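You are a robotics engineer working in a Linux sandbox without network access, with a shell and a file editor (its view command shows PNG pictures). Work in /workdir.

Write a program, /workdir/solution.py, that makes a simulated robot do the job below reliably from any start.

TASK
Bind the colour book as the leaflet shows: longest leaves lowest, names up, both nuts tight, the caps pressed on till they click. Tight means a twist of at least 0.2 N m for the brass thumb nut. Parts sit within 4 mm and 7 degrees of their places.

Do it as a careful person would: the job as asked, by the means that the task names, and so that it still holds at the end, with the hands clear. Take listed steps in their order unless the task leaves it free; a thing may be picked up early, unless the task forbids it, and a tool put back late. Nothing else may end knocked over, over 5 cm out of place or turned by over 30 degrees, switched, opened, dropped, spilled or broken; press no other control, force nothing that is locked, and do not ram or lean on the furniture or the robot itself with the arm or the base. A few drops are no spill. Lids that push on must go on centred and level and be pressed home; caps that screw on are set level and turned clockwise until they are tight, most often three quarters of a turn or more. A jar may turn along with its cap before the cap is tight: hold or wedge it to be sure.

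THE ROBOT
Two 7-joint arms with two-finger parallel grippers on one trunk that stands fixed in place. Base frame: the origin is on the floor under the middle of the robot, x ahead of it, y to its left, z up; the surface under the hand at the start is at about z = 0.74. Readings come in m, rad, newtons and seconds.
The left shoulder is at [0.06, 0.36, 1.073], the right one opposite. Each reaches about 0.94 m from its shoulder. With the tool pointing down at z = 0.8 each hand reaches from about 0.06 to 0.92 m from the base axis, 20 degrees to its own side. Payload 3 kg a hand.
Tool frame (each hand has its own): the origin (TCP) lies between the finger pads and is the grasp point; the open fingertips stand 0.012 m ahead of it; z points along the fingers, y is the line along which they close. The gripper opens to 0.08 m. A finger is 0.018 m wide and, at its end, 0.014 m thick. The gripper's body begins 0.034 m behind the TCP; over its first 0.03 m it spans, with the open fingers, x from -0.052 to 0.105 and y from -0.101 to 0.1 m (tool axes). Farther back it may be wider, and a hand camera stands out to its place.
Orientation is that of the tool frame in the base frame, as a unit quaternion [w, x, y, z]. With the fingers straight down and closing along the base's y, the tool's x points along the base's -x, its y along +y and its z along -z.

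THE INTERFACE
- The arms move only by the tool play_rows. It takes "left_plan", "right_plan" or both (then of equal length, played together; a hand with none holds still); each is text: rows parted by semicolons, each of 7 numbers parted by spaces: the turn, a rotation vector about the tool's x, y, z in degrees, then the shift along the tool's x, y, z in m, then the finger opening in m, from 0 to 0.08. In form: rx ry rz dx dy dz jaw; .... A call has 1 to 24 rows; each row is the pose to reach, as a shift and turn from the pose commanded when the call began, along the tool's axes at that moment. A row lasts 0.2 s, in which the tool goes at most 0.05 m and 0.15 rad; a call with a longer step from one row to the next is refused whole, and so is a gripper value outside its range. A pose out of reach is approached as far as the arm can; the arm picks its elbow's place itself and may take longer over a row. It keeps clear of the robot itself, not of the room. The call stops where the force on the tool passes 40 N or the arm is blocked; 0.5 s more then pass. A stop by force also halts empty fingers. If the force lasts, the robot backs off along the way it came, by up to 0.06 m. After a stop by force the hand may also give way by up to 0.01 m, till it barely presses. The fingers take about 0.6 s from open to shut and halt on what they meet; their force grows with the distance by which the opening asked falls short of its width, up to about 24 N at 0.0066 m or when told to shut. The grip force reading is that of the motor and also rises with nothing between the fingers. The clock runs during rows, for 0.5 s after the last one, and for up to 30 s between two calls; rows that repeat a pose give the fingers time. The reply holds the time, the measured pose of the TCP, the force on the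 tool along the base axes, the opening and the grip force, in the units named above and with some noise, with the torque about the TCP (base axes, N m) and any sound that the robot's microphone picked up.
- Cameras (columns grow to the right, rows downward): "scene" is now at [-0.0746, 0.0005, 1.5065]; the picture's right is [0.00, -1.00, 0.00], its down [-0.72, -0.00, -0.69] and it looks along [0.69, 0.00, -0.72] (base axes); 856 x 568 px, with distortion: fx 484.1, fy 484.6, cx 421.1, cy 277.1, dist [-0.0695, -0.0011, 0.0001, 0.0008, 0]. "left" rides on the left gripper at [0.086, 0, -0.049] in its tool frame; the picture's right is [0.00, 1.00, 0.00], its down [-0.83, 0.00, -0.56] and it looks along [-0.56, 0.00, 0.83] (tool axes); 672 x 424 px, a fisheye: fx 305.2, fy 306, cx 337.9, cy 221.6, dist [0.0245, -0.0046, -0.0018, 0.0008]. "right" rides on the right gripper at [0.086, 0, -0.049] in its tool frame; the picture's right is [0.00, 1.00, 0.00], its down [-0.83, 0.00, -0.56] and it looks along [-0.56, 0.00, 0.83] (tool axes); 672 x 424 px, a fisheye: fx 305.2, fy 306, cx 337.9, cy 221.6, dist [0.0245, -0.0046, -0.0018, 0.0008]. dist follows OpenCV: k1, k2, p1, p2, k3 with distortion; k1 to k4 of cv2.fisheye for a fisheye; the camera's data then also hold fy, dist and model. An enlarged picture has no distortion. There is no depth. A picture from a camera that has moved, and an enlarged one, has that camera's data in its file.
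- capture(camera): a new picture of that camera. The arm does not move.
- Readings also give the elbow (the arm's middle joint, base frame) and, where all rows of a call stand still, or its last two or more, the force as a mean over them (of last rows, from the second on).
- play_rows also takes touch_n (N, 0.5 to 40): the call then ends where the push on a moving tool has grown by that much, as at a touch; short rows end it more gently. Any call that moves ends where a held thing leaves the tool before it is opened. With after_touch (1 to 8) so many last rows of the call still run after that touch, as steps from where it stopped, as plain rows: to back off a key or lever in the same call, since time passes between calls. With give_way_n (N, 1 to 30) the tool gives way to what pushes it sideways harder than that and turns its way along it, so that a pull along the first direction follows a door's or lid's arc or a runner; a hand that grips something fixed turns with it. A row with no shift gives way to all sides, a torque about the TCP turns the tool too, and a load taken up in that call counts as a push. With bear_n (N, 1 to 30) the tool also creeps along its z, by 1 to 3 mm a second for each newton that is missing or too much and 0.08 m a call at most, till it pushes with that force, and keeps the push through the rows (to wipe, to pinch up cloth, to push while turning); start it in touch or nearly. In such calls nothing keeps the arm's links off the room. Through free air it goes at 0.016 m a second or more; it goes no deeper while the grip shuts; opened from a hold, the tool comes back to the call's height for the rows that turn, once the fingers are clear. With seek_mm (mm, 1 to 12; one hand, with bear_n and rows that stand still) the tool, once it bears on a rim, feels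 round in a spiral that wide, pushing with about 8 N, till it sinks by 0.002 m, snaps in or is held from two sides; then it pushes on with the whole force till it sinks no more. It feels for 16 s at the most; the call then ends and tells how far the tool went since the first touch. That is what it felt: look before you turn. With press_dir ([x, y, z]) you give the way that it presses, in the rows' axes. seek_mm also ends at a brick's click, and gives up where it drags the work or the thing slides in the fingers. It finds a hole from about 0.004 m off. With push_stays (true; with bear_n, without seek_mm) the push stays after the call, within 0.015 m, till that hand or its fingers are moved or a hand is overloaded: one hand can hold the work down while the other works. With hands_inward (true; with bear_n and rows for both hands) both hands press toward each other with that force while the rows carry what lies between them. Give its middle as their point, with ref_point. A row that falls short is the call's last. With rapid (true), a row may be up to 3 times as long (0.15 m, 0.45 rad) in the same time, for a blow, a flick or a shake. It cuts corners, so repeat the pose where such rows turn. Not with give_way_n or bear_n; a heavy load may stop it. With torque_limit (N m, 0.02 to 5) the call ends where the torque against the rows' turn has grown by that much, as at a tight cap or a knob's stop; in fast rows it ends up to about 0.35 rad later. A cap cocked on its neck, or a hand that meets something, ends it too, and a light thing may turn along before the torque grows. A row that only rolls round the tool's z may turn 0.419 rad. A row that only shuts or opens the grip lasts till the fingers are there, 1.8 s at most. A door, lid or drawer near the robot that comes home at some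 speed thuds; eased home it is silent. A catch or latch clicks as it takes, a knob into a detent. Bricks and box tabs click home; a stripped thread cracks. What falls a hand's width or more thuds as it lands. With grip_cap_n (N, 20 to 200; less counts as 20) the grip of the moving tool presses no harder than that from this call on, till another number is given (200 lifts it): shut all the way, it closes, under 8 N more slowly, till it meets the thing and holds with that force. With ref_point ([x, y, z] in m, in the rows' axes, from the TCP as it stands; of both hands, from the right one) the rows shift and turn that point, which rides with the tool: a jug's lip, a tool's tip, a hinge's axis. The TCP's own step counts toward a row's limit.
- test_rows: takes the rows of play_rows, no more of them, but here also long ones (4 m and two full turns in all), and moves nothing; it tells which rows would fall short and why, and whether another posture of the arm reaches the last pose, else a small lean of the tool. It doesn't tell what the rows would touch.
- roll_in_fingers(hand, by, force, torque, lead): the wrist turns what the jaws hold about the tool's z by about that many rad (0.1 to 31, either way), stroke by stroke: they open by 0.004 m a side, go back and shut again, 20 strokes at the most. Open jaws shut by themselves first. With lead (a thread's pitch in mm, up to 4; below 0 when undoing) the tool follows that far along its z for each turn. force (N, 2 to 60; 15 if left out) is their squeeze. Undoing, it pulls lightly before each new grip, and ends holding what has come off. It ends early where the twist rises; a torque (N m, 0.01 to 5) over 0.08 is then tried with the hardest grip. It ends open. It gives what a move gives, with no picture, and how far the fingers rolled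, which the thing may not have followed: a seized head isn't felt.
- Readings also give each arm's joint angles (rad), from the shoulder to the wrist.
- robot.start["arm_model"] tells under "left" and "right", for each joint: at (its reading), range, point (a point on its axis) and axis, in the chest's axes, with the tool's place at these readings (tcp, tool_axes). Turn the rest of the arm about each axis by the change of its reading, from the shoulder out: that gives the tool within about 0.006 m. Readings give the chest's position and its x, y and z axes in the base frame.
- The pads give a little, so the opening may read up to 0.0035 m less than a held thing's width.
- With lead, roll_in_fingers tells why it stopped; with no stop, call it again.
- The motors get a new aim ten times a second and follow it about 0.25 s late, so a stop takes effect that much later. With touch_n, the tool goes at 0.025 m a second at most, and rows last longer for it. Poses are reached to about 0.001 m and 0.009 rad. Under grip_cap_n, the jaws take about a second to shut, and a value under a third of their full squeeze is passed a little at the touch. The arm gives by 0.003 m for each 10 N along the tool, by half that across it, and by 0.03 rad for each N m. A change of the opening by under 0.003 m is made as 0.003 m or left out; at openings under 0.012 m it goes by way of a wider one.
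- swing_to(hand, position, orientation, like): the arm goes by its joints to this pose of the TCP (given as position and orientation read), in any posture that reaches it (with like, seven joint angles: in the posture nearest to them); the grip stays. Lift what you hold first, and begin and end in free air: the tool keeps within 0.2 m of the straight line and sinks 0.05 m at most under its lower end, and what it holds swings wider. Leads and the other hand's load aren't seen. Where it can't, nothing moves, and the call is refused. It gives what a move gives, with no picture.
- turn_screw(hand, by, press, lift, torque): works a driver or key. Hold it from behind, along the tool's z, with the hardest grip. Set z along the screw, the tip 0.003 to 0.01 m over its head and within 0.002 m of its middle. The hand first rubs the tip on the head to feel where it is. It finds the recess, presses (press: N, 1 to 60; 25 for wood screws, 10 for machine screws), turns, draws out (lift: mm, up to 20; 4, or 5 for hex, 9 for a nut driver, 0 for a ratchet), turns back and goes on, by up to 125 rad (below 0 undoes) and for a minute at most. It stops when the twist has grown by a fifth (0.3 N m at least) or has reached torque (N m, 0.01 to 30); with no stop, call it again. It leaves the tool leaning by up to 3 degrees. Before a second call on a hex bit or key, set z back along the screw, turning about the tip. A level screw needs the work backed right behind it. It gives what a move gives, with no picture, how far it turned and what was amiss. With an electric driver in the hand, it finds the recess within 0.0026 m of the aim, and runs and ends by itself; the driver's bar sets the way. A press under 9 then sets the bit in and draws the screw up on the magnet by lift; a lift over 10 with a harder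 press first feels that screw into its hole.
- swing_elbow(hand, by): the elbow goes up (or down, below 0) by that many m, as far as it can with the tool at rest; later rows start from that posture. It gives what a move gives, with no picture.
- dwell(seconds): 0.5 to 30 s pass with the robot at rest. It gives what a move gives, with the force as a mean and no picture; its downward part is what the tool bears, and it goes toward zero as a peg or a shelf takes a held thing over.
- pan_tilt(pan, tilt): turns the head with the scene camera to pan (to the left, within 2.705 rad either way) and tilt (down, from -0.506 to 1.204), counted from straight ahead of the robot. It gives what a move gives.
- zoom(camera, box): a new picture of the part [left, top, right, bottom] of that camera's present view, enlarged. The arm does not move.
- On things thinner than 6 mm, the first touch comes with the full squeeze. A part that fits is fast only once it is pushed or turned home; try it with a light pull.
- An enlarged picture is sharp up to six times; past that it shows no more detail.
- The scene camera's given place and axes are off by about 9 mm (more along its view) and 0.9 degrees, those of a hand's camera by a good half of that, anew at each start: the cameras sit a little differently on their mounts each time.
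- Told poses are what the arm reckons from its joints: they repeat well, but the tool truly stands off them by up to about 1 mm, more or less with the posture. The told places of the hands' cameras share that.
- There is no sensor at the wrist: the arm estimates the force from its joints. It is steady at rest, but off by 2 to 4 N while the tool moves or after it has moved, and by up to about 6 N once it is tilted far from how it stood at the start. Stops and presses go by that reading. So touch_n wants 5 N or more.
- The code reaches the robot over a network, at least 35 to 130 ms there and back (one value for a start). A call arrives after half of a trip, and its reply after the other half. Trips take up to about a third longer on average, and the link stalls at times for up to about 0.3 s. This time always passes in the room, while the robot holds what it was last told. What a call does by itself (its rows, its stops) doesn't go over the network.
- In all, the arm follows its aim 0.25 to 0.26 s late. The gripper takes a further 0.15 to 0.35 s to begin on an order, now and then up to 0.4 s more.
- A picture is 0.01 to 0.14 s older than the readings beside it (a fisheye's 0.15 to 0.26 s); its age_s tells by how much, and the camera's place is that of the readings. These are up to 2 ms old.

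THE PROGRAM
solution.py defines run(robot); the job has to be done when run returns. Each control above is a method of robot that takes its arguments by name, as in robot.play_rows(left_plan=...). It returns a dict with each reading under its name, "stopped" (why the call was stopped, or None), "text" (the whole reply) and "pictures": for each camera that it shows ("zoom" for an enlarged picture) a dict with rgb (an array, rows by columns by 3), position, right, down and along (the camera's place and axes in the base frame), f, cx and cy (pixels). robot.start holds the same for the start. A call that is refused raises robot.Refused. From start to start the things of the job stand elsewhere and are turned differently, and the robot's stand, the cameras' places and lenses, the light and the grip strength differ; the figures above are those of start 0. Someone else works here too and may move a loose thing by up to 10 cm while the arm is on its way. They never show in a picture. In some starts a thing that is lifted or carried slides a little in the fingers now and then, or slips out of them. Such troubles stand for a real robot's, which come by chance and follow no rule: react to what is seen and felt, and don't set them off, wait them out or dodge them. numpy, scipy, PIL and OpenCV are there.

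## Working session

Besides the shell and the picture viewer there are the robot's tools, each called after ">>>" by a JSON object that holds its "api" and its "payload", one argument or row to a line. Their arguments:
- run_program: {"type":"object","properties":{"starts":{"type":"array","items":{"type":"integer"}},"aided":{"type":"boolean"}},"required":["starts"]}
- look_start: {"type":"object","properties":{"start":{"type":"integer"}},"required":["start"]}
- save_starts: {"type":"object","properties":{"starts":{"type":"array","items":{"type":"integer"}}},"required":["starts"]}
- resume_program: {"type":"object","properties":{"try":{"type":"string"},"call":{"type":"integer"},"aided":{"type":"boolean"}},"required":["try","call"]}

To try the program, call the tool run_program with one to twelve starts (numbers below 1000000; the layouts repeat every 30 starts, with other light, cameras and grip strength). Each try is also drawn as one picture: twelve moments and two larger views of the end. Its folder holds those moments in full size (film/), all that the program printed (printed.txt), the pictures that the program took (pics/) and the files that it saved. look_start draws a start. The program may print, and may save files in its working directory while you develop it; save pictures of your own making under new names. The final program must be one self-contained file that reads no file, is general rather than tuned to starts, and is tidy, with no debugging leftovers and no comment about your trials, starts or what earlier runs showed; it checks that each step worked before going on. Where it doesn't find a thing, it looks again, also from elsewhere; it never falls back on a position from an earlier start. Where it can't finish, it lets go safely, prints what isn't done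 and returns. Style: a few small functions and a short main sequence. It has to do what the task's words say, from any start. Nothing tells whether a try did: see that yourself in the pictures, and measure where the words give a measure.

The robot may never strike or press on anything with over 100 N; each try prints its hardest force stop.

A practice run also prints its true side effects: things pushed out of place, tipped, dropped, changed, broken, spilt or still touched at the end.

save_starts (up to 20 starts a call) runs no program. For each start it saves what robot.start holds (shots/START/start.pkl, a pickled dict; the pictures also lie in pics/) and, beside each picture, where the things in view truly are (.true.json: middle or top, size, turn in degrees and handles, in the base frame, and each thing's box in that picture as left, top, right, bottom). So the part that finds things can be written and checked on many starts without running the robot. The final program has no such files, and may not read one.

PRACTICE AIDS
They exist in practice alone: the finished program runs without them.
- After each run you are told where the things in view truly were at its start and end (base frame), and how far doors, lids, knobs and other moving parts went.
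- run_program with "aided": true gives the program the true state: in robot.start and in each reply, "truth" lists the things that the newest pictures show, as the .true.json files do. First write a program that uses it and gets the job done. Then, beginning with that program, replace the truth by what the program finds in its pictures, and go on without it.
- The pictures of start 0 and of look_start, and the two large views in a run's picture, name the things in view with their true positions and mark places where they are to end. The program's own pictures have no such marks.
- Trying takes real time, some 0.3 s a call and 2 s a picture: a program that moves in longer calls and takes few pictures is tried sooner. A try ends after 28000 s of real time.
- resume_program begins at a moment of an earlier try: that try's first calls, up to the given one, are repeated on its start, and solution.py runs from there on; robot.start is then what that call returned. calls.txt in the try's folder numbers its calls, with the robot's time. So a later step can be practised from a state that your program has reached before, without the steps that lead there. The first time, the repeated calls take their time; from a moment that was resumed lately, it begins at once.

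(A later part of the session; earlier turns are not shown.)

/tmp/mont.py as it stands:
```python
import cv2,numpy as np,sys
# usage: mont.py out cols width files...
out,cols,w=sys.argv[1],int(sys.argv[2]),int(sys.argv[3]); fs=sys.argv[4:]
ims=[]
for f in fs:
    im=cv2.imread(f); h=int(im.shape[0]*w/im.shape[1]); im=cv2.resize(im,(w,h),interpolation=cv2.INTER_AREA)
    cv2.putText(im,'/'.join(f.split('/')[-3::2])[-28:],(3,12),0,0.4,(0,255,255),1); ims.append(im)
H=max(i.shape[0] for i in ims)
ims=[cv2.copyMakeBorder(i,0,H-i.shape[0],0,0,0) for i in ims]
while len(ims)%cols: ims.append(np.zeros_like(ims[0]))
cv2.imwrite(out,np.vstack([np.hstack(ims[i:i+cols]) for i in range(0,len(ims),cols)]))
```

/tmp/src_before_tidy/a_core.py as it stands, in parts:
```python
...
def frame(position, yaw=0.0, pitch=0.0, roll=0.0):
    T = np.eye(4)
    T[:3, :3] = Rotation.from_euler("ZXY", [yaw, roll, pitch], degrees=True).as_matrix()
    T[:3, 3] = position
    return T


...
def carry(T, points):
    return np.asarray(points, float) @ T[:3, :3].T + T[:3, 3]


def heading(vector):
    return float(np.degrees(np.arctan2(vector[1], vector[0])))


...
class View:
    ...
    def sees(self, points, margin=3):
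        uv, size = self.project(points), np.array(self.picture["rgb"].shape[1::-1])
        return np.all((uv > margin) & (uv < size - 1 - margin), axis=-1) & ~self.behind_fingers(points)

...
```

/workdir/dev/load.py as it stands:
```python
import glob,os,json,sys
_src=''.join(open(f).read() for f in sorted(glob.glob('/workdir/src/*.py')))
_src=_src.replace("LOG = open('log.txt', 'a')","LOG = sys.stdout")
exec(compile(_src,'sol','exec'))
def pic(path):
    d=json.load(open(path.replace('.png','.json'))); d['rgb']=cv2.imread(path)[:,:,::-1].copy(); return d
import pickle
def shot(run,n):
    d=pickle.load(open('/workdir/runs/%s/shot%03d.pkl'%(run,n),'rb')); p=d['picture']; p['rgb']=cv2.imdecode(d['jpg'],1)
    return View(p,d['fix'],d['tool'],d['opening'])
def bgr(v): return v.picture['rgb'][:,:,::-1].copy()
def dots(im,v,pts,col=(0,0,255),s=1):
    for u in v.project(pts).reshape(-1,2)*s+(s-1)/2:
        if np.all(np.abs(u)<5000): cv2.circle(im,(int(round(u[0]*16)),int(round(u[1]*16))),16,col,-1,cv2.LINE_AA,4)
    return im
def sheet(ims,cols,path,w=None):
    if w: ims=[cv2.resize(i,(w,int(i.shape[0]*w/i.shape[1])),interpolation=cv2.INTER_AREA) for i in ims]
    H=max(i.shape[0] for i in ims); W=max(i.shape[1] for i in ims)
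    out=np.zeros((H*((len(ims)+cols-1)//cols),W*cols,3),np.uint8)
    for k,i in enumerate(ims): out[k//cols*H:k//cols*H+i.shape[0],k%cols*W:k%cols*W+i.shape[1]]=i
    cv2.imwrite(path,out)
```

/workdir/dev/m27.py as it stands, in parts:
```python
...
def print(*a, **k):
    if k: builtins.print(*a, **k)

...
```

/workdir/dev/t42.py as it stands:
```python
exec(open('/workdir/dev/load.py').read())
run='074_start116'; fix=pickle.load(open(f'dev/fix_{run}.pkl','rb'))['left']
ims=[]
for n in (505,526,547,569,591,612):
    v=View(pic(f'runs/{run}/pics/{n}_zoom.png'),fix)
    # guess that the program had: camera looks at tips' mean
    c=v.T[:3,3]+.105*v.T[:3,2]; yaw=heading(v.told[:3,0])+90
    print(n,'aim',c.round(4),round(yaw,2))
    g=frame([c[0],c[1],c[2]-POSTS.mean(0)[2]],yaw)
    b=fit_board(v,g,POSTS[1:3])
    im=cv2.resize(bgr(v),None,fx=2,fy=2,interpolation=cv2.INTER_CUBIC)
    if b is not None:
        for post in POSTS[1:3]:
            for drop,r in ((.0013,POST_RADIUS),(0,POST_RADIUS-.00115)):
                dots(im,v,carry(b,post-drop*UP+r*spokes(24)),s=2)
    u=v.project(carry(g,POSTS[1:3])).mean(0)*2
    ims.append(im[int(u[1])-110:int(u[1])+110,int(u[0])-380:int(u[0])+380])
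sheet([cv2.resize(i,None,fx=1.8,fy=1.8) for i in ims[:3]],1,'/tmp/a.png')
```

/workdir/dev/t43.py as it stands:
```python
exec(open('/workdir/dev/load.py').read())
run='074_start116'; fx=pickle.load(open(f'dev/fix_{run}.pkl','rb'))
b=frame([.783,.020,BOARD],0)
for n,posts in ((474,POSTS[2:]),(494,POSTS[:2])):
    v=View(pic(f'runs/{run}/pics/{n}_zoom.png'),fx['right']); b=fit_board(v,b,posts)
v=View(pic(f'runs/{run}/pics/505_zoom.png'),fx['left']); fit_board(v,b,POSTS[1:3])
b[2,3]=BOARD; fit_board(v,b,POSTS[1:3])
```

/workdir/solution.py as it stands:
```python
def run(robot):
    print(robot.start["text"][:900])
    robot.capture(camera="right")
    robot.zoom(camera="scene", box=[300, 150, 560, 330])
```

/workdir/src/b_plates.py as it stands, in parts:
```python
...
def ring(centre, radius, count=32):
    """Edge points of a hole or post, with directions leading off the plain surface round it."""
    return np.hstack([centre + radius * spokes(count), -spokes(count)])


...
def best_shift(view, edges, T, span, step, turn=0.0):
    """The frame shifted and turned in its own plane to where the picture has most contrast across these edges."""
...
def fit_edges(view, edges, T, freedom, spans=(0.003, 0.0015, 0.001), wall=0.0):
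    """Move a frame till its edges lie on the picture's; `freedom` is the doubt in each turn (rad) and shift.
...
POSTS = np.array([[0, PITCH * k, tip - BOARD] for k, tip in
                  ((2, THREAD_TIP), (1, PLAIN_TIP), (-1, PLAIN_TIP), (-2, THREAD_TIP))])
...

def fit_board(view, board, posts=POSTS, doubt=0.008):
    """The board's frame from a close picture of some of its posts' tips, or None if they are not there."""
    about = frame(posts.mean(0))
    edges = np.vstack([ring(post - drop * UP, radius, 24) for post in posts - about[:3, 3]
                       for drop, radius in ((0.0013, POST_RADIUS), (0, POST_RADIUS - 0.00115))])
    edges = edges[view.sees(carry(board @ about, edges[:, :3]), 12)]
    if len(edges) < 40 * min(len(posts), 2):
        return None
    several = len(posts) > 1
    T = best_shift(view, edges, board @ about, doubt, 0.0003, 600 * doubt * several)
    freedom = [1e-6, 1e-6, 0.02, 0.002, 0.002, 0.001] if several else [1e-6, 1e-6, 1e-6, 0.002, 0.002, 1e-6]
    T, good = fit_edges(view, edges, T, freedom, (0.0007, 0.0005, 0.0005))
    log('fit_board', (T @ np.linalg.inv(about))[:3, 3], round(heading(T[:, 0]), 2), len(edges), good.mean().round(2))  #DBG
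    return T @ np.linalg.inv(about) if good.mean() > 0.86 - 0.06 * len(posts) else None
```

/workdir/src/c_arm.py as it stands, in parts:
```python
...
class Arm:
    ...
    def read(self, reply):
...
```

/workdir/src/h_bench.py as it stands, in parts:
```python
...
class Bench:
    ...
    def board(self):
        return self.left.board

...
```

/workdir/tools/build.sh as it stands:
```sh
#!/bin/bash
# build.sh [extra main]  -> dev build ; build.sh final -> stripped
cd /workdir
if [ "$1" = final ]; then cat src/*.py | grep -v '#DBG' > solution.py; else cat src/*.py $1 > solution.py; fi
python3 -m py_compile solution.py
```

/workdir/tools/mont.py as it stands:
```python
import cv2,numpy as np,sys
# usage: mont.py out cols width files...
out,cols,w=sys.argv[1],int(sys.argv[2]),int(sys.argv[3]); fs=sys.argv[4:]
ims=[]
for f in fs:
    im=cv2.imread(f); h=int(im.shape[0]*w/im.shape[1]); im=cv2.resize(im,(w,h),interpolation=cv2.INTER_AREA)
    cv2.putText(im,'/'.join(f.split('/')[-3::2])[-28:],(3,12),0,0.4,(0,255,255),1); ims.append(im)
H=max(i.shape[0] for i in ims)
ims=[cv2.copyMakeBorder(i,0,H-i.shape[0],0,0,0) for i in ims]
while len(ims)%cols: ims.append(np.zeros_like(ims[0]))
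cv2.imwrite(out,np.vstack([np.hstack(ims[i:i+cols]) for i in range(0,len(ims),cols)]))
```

>>> {"api": "resume_program", "payload": {
  "try": "074_start81",
  "call": 304
}}

```text
start 81: the program ran to its end; ended at 483 s after 2 calls; force stops 0; side effects: none; picture: runs/075_start81/film.png
truly, at the start (base frame, m): clay shade leaf middle [0.846, 0.372, 0.759], turned -90.0 degrees; sage shade leaf middle [0.703, 0.372, 0.759], turned -90.0 degrees; pine shade leaf middle [0.831, 0.298, 0.759], turned -90.0 degrees; mist shade leaf middle [0.688, 0.298, 0.759], turned -90.0 degrees; peach shade leaf middle [0.869, 0.224, 0.759], turned -90.0 degrees; brick shade leaf middle [0.726, 0.224, 0.759], turned -90.0 degrees; moss shade leaf middle [0.854, 0.15, 0.759], turned -90.0 degrees; amber shade leaf middle [0.711, 0.15, 0.759], turned -90.0 degrees; willow shade leaf middle [0.868, -0.11, 0.759], turned -90.0 degrees; ivy shade leaf middle [0.725, -0.11, 0.759], turned -90.0 degrees; rust shade leaf middle [0.831, -0.184, 0.759], turned -90.0 degrees; shell shade leaf middle [0.688, -0.184, 0.759], turned -90.0 degrees; fern shade leaf middle [0.846, -0.258, 0.759], turned -90.0 degrees; apricot shade leaf middle [0.703, -0.258, 0.759], turned -90.0 degrees; clamp bar middle [0.638, 0.02, 0.76], turned -90.0 degrees; brass thumb nut middle [0.845, -0.43, 0.747], turned 4.0 degrees
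truly, at the end (base frame, m): clay shade leaf middle [0.792, 0.023, 0.773], turned -94.0 degrees; sage shade leaf middle [0.81, 0.094, 0.783], turned -96.0 degrees; pine shade leaf middle [0.78, 0.095, 0.763], turned -94.0 degrees; mist shade leaf middle [0.688, 0.298, 0.759], turned -90.0 degrees; peach shade leaf middle [0.869, 0.224, 0.759], turned -90.0 degrees; brick shade leaf middle [0.784, 0.023, 0.768], turned -94.0 degrees; moss shade leaf middle [0.803, 0.095, 0.778], turned -95.0 degrees; amber shade leaf middle [0.799, 0.022, 0.778], turned -95.0 degrees; willow shade leaf middle [0.731, -0.011, 0.776], turned -54.0 degrees; ivy shade leaf middle [0.788, 0.096, 0.768], turned -95.0 degrees; rust shade leaf middle [0.777, 0.024, 0.763], turned -94.0 degrees; shell shade leaf middle [0.688, -0.184, 0.759], turned -90.0 degrees; fern shade leaf middle [0.795, 0.096, 0.773], turned -96.0 degrees; apricot shade leaf middle [0.807, 0.02, 0.783], turned -94.0 degrees; clamp bar middle [0.638, 0.02, 0.76], turned -90.0 degrees; brass thumb nut middle [0.845, -0.43, 0.747], turned 4.0 degrees
clock: 483.2
left_position: [0.6199, 0.4599, 0.9802]
left_orientation: [-0.029, 0.936, 0.342, 0.081]
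left_force: [1.0, 0.3, 0.6]
left_moment: [-0.08, 0.08, 0.0]
left_width: 0.052
left_gripper_force: 0.0
left_joint angles: [-0.136, 0.11, -0.026, 2.224, -0.136, 0.663, -2.503]
left_elbow: [0.175, 0.3778, 1.378]
right_position: [0.677, 0.052, 0.8084]
right_orientation: [-0.003, 0.941, -0.001, 0.34]
right_force: [0.3, -1.7, -2.6]
right_moment: [-0.01, -0.36, 0.05]
right_width: 0.0121
right_gripper_force: 0.0
right_joint angles: [1.056, 0.927, -0.559, 1.716, -0.585, 0.077, -1.756]
right_elbow: [0.2429, -0.1249, 1.2071]
right joints allow a turn about the tool's z of: [5.061, -2.269]
chest position: [-0.0001, 0.0002, 1.073]
chest axes: [[1.0, 0.0001, 0.0], [-0.0001, 1.0, 0.0001], [0.0, -0.0001, 1.0]]
head pan, tilt: [-0.021, 0.742]
stopped in row 6 (right hand): the held thing left the tool; th
```

```bash
cd /workdir; cp dev/final_074.py solution.py; ls runs/075_start81/pics runs/075_start81/film; cat runs/075_start81/printed.txt | tail -3; cat /tmp/t44.out; python3 tools/mont.py /tmp/a.png 2 700 $(ls runs/075_start81/pics/*.png | tail -2)
```

```text
runs/075_start81/film:
00_0s.png
01_27s.png
02_50s.png
03_73s.png
04_99s.png
05_126s.png
06_160s.png
07_202s.png
08_252s.png
09_313s.png
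10_388s.png
11_483s.png

runs/075_start81/pics:
349_right.json
349_right.png
350_zoom.json
350_zoom.png
chest axes: [[1.0, 0.0001, 0.0], [-0.0001, 1.0, 0.0001], [0.0, -0.0001, 1.0]]
head pan, tilt: [-0.021, 0.742]
stopped in row 6 (right hand): the held thing left the tool; th
637
```

View /tmp/a.png

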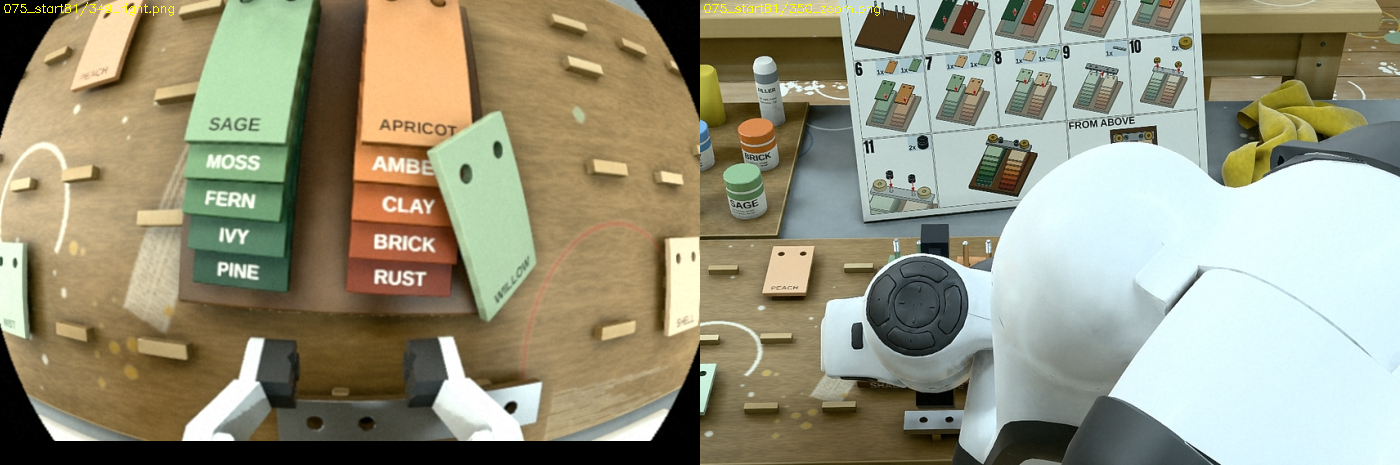

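```bash
cd /workdir; python3 - <<'P'
import pickle,numpy as np
R=pickle.load(open('dev/t44.pkl','rb'))
o=np.array([r[6] for r in R]);n=np.array([r[7] for r in R])
for nm,e in (('old',o),('new',n)):
    ok=e[:,0]<1
    print(nm,'none',(e[:,0]==9).sum(),'wrong',((e[:,0]>=1)&(e[:,0]!=9)).sum(),'xy',np.percentile(e[ok,0],[50,90,99,100]).round(2),'z',np.percentile(e[ok,1],[1,10,50,90,99]).round(2),'yaw',np.percentile(np.abs(e[ok,2]),[50,90,99,100]).round(2))
print('time',np.mean([r[8] for r in R]),np.mean([r[9] for r in R]))
for r in R:
    if r[7][0]>=.6 or r[6][0]>=1: print(*r[:8])
P
```

```text
old none 7 wrong 30 xy [0.06 0.3  0.92 0.98] z [-2.61 -0.55 -0.01  0.47  1.8 ] yaw [0.04 0.17 0.99 1.9 ]
new none 1 wrong 9 xy [0.05 0.16 0.89 0.97] z [-1.8  -0.43 -0.04  0.17  0.54] yaw [0.03 0.12 0.7  1.23]
time 0.4051805337519623 0.5503924646781789
070_start30 28 2 24 1.0 1.0 [ 1.73 -3.45 -6.21] [ 0.05  0.   -0.03]
070_start30 110 2 48 0.81 0.97 [ 1.07 -1.64 -1.07] [ 1.06 -1.61 -1.07]
070_start30 117 2 24 0.97 0.97 [ 1.1  -4.51 -1.91] [ 0.36 -1.63  0.21]
070_start30 119 2 96 0.83 0.93 [9 9 9] [ 0.76 -1.63 -0.36]
070_start30 124 2 96 0.78 0.88 [ 0.76 -3.21  0.33] [ 0.85 -2.84  0.37]
070_start31 108 2 48 0.98 0.98 [1.13 1.79 1.11] [ 0.04 -0.02  0.01]
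070_start31 114 2 96 0.91 0.97 [1.31 0.94 0.04] [ 0.89 -1.07 -0.51]
070_start39 143 2 96 0.83 0.95 [ 0.79 -2.47  0.52] [ 0.79 -2.46  0.52]
070_start39 147 2 96 0.84 0.99 [ 0.92 -2.21  0.25] [ 0.76 -1.81  0.21]
070_start49 106 2 24 0.91 0.93 [9 9 9] [ 0.26 -0.91 -0.01]
070_start49 136 2 96 0.78 0.92 [ 0.82 -1.31 -0.26] [ 0.82 -1.26 -0.34]
070_start49 140 2 96 0.77 0.8 [ 0.86 -1.33 -0.4 ] [ 0.8  -1.41 -0.38]
070_start68 44 2 24 0.99 0.99 [1.19 3.97 1.34] [ 0.03 -0.05 -0.02]
070_start68 105 2 48 0.77 0.95 [ 0.95 -1.76  0.95] [ 0.95 -1.78  0.95]
070_start68 106 2 48 0.78 0.95 [0.06 0.11 0.05] [ 1.14 -1.32  1.23]
070_start68 108 2 48 0.96 0.96 [ 1.79 -2.91 -2.49] [ 0.04 -0.02 -0.02]
070_start68 112 2 24 1.0 1.0 [ 1.99 -2.25 -3.3 ] [ 0.25 -1.08  0.22]
070_start68 114 2 96 0.98 0.99 [1.11 1.52 0.06] [ 0.17 -0.73 -0.03]
070_start70 107 2 24 0.97 0.97 [ 3.7  -2.   -0.17] [ 0.06 -0.17 -0.07]
070_start70 113 2 48 0.99 0.99 [ 2.38 -3.67 -3.36] [ 0.05 -0.    0.  ]
070_start71 131 2 96 0.86 0.98 [ 1.6   0.03 -1.24] [ 0.95 -1.57 -0.67]
070_start73 80 2 24 0.92 0.95 [1.73 2.96 2.2 ] [ 0.08  0.24 -0.04]
070_start73 109 2 48 0.81 0.96 [ 0.82 -1.74 -0.8 ] [ 0.82 -1.79 -0.8 ]
070_start73 110 2 48 0.82 0.96 [ 3.57  1.13 -5.22] [ 1.1  -1.66 -1.06]
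070_start73 116 2 24 0.99 0.99 [1.43 3.29 0.89] [ 0.04 -0.03 -0.05]
070_start73 118 2 96 0.84 0.98 [ 0.93 -1.42 -0.46] [ 0.89 -1.39 -0.44]
070_start73 122 2 96 0.85 0.93 [ 1.89  0.02 -0.28] [ 0.9  -2.25 -0.18]
070_start76 114 2 96 0.82 0.86 [1.5  0.63 0.06] [ 0.91 -1.34 -0.56]
070_start76 118 2 96 0.79 0.94 [ 1.   -2.21 -0.16] [ 1.   -2.13 -0.14]
070_start78 100 2 24 0.98 0.98 [9 9 9] [ 0.1  -0.3   0.04]
070_start78 110 2 48 0.97 0.97 [ 1.04 -2.27  0.93] [ 0.05 -0.04 -0.  ]
070_start78 118 2 96 0.84 0.9 [ 0.98 -1.31 -0.69] [ 0.96 -1.75 -0.69]
070_start78 122 2 96 0.88 0.91 [1.99 0.2  1.14] [ 1.09 -1.06  0.69]
073_start108 118 2 96 0.85 0.96 [ 0.93 -0.73 -0.52] [ 0.87 -1.38 -0.43]
073_start108 122 2 96 0.86 0.94 [ 0.83 -2.18  0.03] [ 0.83 -2.1  -0.01]
073_start21 132 2 48 0.97 0.98 [1.06 1.78 0.99] [ 0.04 -0.06 -0.01]
073_start21 145 2 96 0.83 0.88 [ 0.86 -1.1   0.46] [ 0.61 -1.02  0.35]
073_start25 109 2 48 0.97 0.97 [ 4.34  3.13 -4.76] [ 0.01  0.01 -0.  ]
073_start25 118 2 96 0.79 0.88 [ 0.14 -0.08  0.05] [ 0.78 -1.38 -0.42]
073_start25 122 2 96 0.86 0.97 [ 0.72 -0.05 -0.43] [ 0.97 -2.21 -0.06]
073_start50 117 2 48 0.81 0.98 [ 1.08 -1.78 -1.04] [ 1.08 -1.75 -1.04]
073_start50 118 2 48 0.8 0.98 [ 0.75 -1.67 -0.63] [ 0.75 -1.71 -0.63]
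073_start50 126 2 96 0.93 0.96 [1.11 0.85 0.61] [ 0.12 -0.36  0.07]
073_start51 143 2 96 0.88 0.9 [ 0.07  0.22 -0.06] [ 1.   -1.24 -0.55]
073_start53 135 2 96 0.88 0.9 [ 0.22 -0.44  0.09] [ 0.79 -1.53 -0.37]
073_start54 10 4 24 0.91 0.92 [9 9 9] [ 0.06  0.12 -0.  ]
073_start54 134 2 96 0.99 0.98 [9 9 9] [ 0.02  0.01 -0.  ]
073_start55 28 2 24 1.0 1.0 [ 1.39  2.46 -2.22] [0.03 0.09 0.02]
073_start57 106 2 48 0.99 0.98 [ 5.06  2.2  -5.7 ] [ 0.06  0.1  -0.  ]
073_start57 108 2 48 0.8 0.96 [ 0.09 -0.22  0.11] [0.74 2.19 1.23]
073_start57 109 2 48 0.83 0.96 [0.63 2.45 1.15] [0.64 2.37 1.15]
073_start59 136 2 96 0.86 0.96 [1.98 0.1  1.17] [ 1.03 -0.84  0.59]
073_start59 144 2 96 0.77 0.83 [9 9 9] [ 0.19 -0.43  0.1 ]
073_start62 110 2 48 0.94 0.94 [ 4.71  3.   -5.21] [ 0.04 -0.05 -0.  ]
073_start62 116 2 48 1.0 0 [9 9 9] [9 9 9]
073_start64 115 2 48 0.97 0.97 [ 4.25  3.54 -4.65] [ 0.05 -0.07 -0.  ]
073_start64 116 2 48 0.99 0.98 [1.15 1.69 1.17] [0.01 0.09 0.01]
073_start64 124 2 96 0.83 0.85 [ 0.8  -1.48 -0.39] [ 0.83 -1.59 -0.41]
073_start64 128 2 96 0.82 0.86 [ 0.48  0.55 -0.21] [ 1.05 -1.67 -0.77]
```

```bash
cd /workdir && python3 - <<'P'
p='src/b_plates.py'; s=open(p).read()
i=s.index('def fit_board(view'); j=s.index("if good.mean() > 0.86 - 0.06 * len(posts) else None",i); j=s.index('\n',j)+1
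new='''def fit_board(view, board, posts=POSTS, doubt=0.008):
    """The board's frame from a close picture of some of its posts' tips, or None if they are not there.

    The tips' spacing in the picture depends on their height, so they are sought at several."""
    about = frame(posts.mean(0))
    edges = np.vstack([ring(post - drop * UP, radius, 24) for post in posts - about[:3, 3]
                       for drop, radius in ((0.0013, POST_RADIUS), (0, POST_RADIUS - 0.00115))])
    edges = edges[view.sees(carry(board @ about, edges[:, :3]), 12)]
    if len(edges) < 80:
        return None
    best = (0.86 - 0.06 * len(posts), None)
    for height in BOARD + np.array([0.0005, 0.002, -0.001]):
        T = frame([*board[:2, 3], height], heading(board[:, 0])) @ about
        T = best_shift(view, edges, T, doubt, 0.0003, 600 * doubt)
        T, good = fit_edges(view, edges, T, [1e-6, 1e-6, 0.02, 0.002, 0.002, 0.001], (0.0007, 0.0005, 0.0005))
        log('fit_board', (T @ np.linalg.inv(about))[:3, 3], round(heading(T[:, 0]), 2), len(edges), good.mean().round(2))  #DBG
        best = max(best, (good.mean(), T @ np.linalg.inv(about)), key=lambda fit: fit[0])
        if best[0] > 0.93:
            break
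    return best[1]
'''
open(p,'w').write(s[:i]+new+s[j:])
P
grep -n "fit_board(" src/*.py | cut -c1-170; python3 dev/t43.py; python3 dev/t42.py | grep -v contrast; tools/build.sh final && awk 'length>120' solution.py; grep -c DBG solution.py; cp solution.py dev/final_076.py
```

```text
src/b_plates.py:298:def fit_board(view, board, posts=POSTS, doubt=0.008):
src/d_survey.py:91:        board = fit_board(arm.look(tips * 1.25 - tips.mean(0) * 0.25), guess, posts, 0.024 if attempt else 0.008)
src/e_stack.py:133:        seen, board = seen_in_hand(arm, view, plate, held), fit_board(view, arm.board, posts)
src/g_mount.py:145:    seen, board = seen_near(view, guess, UP, least=0.3, sway=0), fit_board(view, arm.board, posts)
contrast 0.69
fit_board [0.7816 0.0186 0.7628] 0.13 96 0.91
contrast 0.82
fit_board [0.7818 0.0186 0.7634] 0.14 96 0.93
contrast 0.66
fit_board [0.785  0.0168 0.7601] 0.34 96 0.72
contrast 0.85
fit_board [0.7819 0.0183 0.7626] -0.03 96 0.97
contrast 0.87
fit_board [0.7819 0.02   0.7603] 0.16 96 0.97
contrast 0.87
fit_board [0.7819 0.02   0.7603] 0.16 96 0.97
505 aim [0.7837 0.0194 0.8209] 0.12
fit_board [0.7819 0.02   0.7603] 0.16 96 0.97
526 aim [0.7833 0.0217 0.8182] -5.33
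fit_board [0.7817 0.0202 0.7603] 0.11 96 0.97
547 aim [0.7836 0.0216 0.8186] -5.28
fit_board [0.7817 0.0201 0.7605] 0.11 96 0.98
569 aim [0.7832 0.0221 0.8178] -5.34
fit_board [0.7817 0.0203 0.7605] 0.1 96 0.99
591 aim [0.7844 0.0224 0.817 ] -5.29
fit_board [0.7817 0.0204 0.7607] 0.06 96 0.99
612 aim [0.7846 0.0228 0.8176] -5.18
fit_board [0.7819 0.0202 0.7604] 0.11 96 0.97
0
```

```bash
cd /workdir && cmp solution.py dev/final_076.py && echo same && ls runs | tail -3
```

```text
same
074_start94
074_start97
075_start81
```

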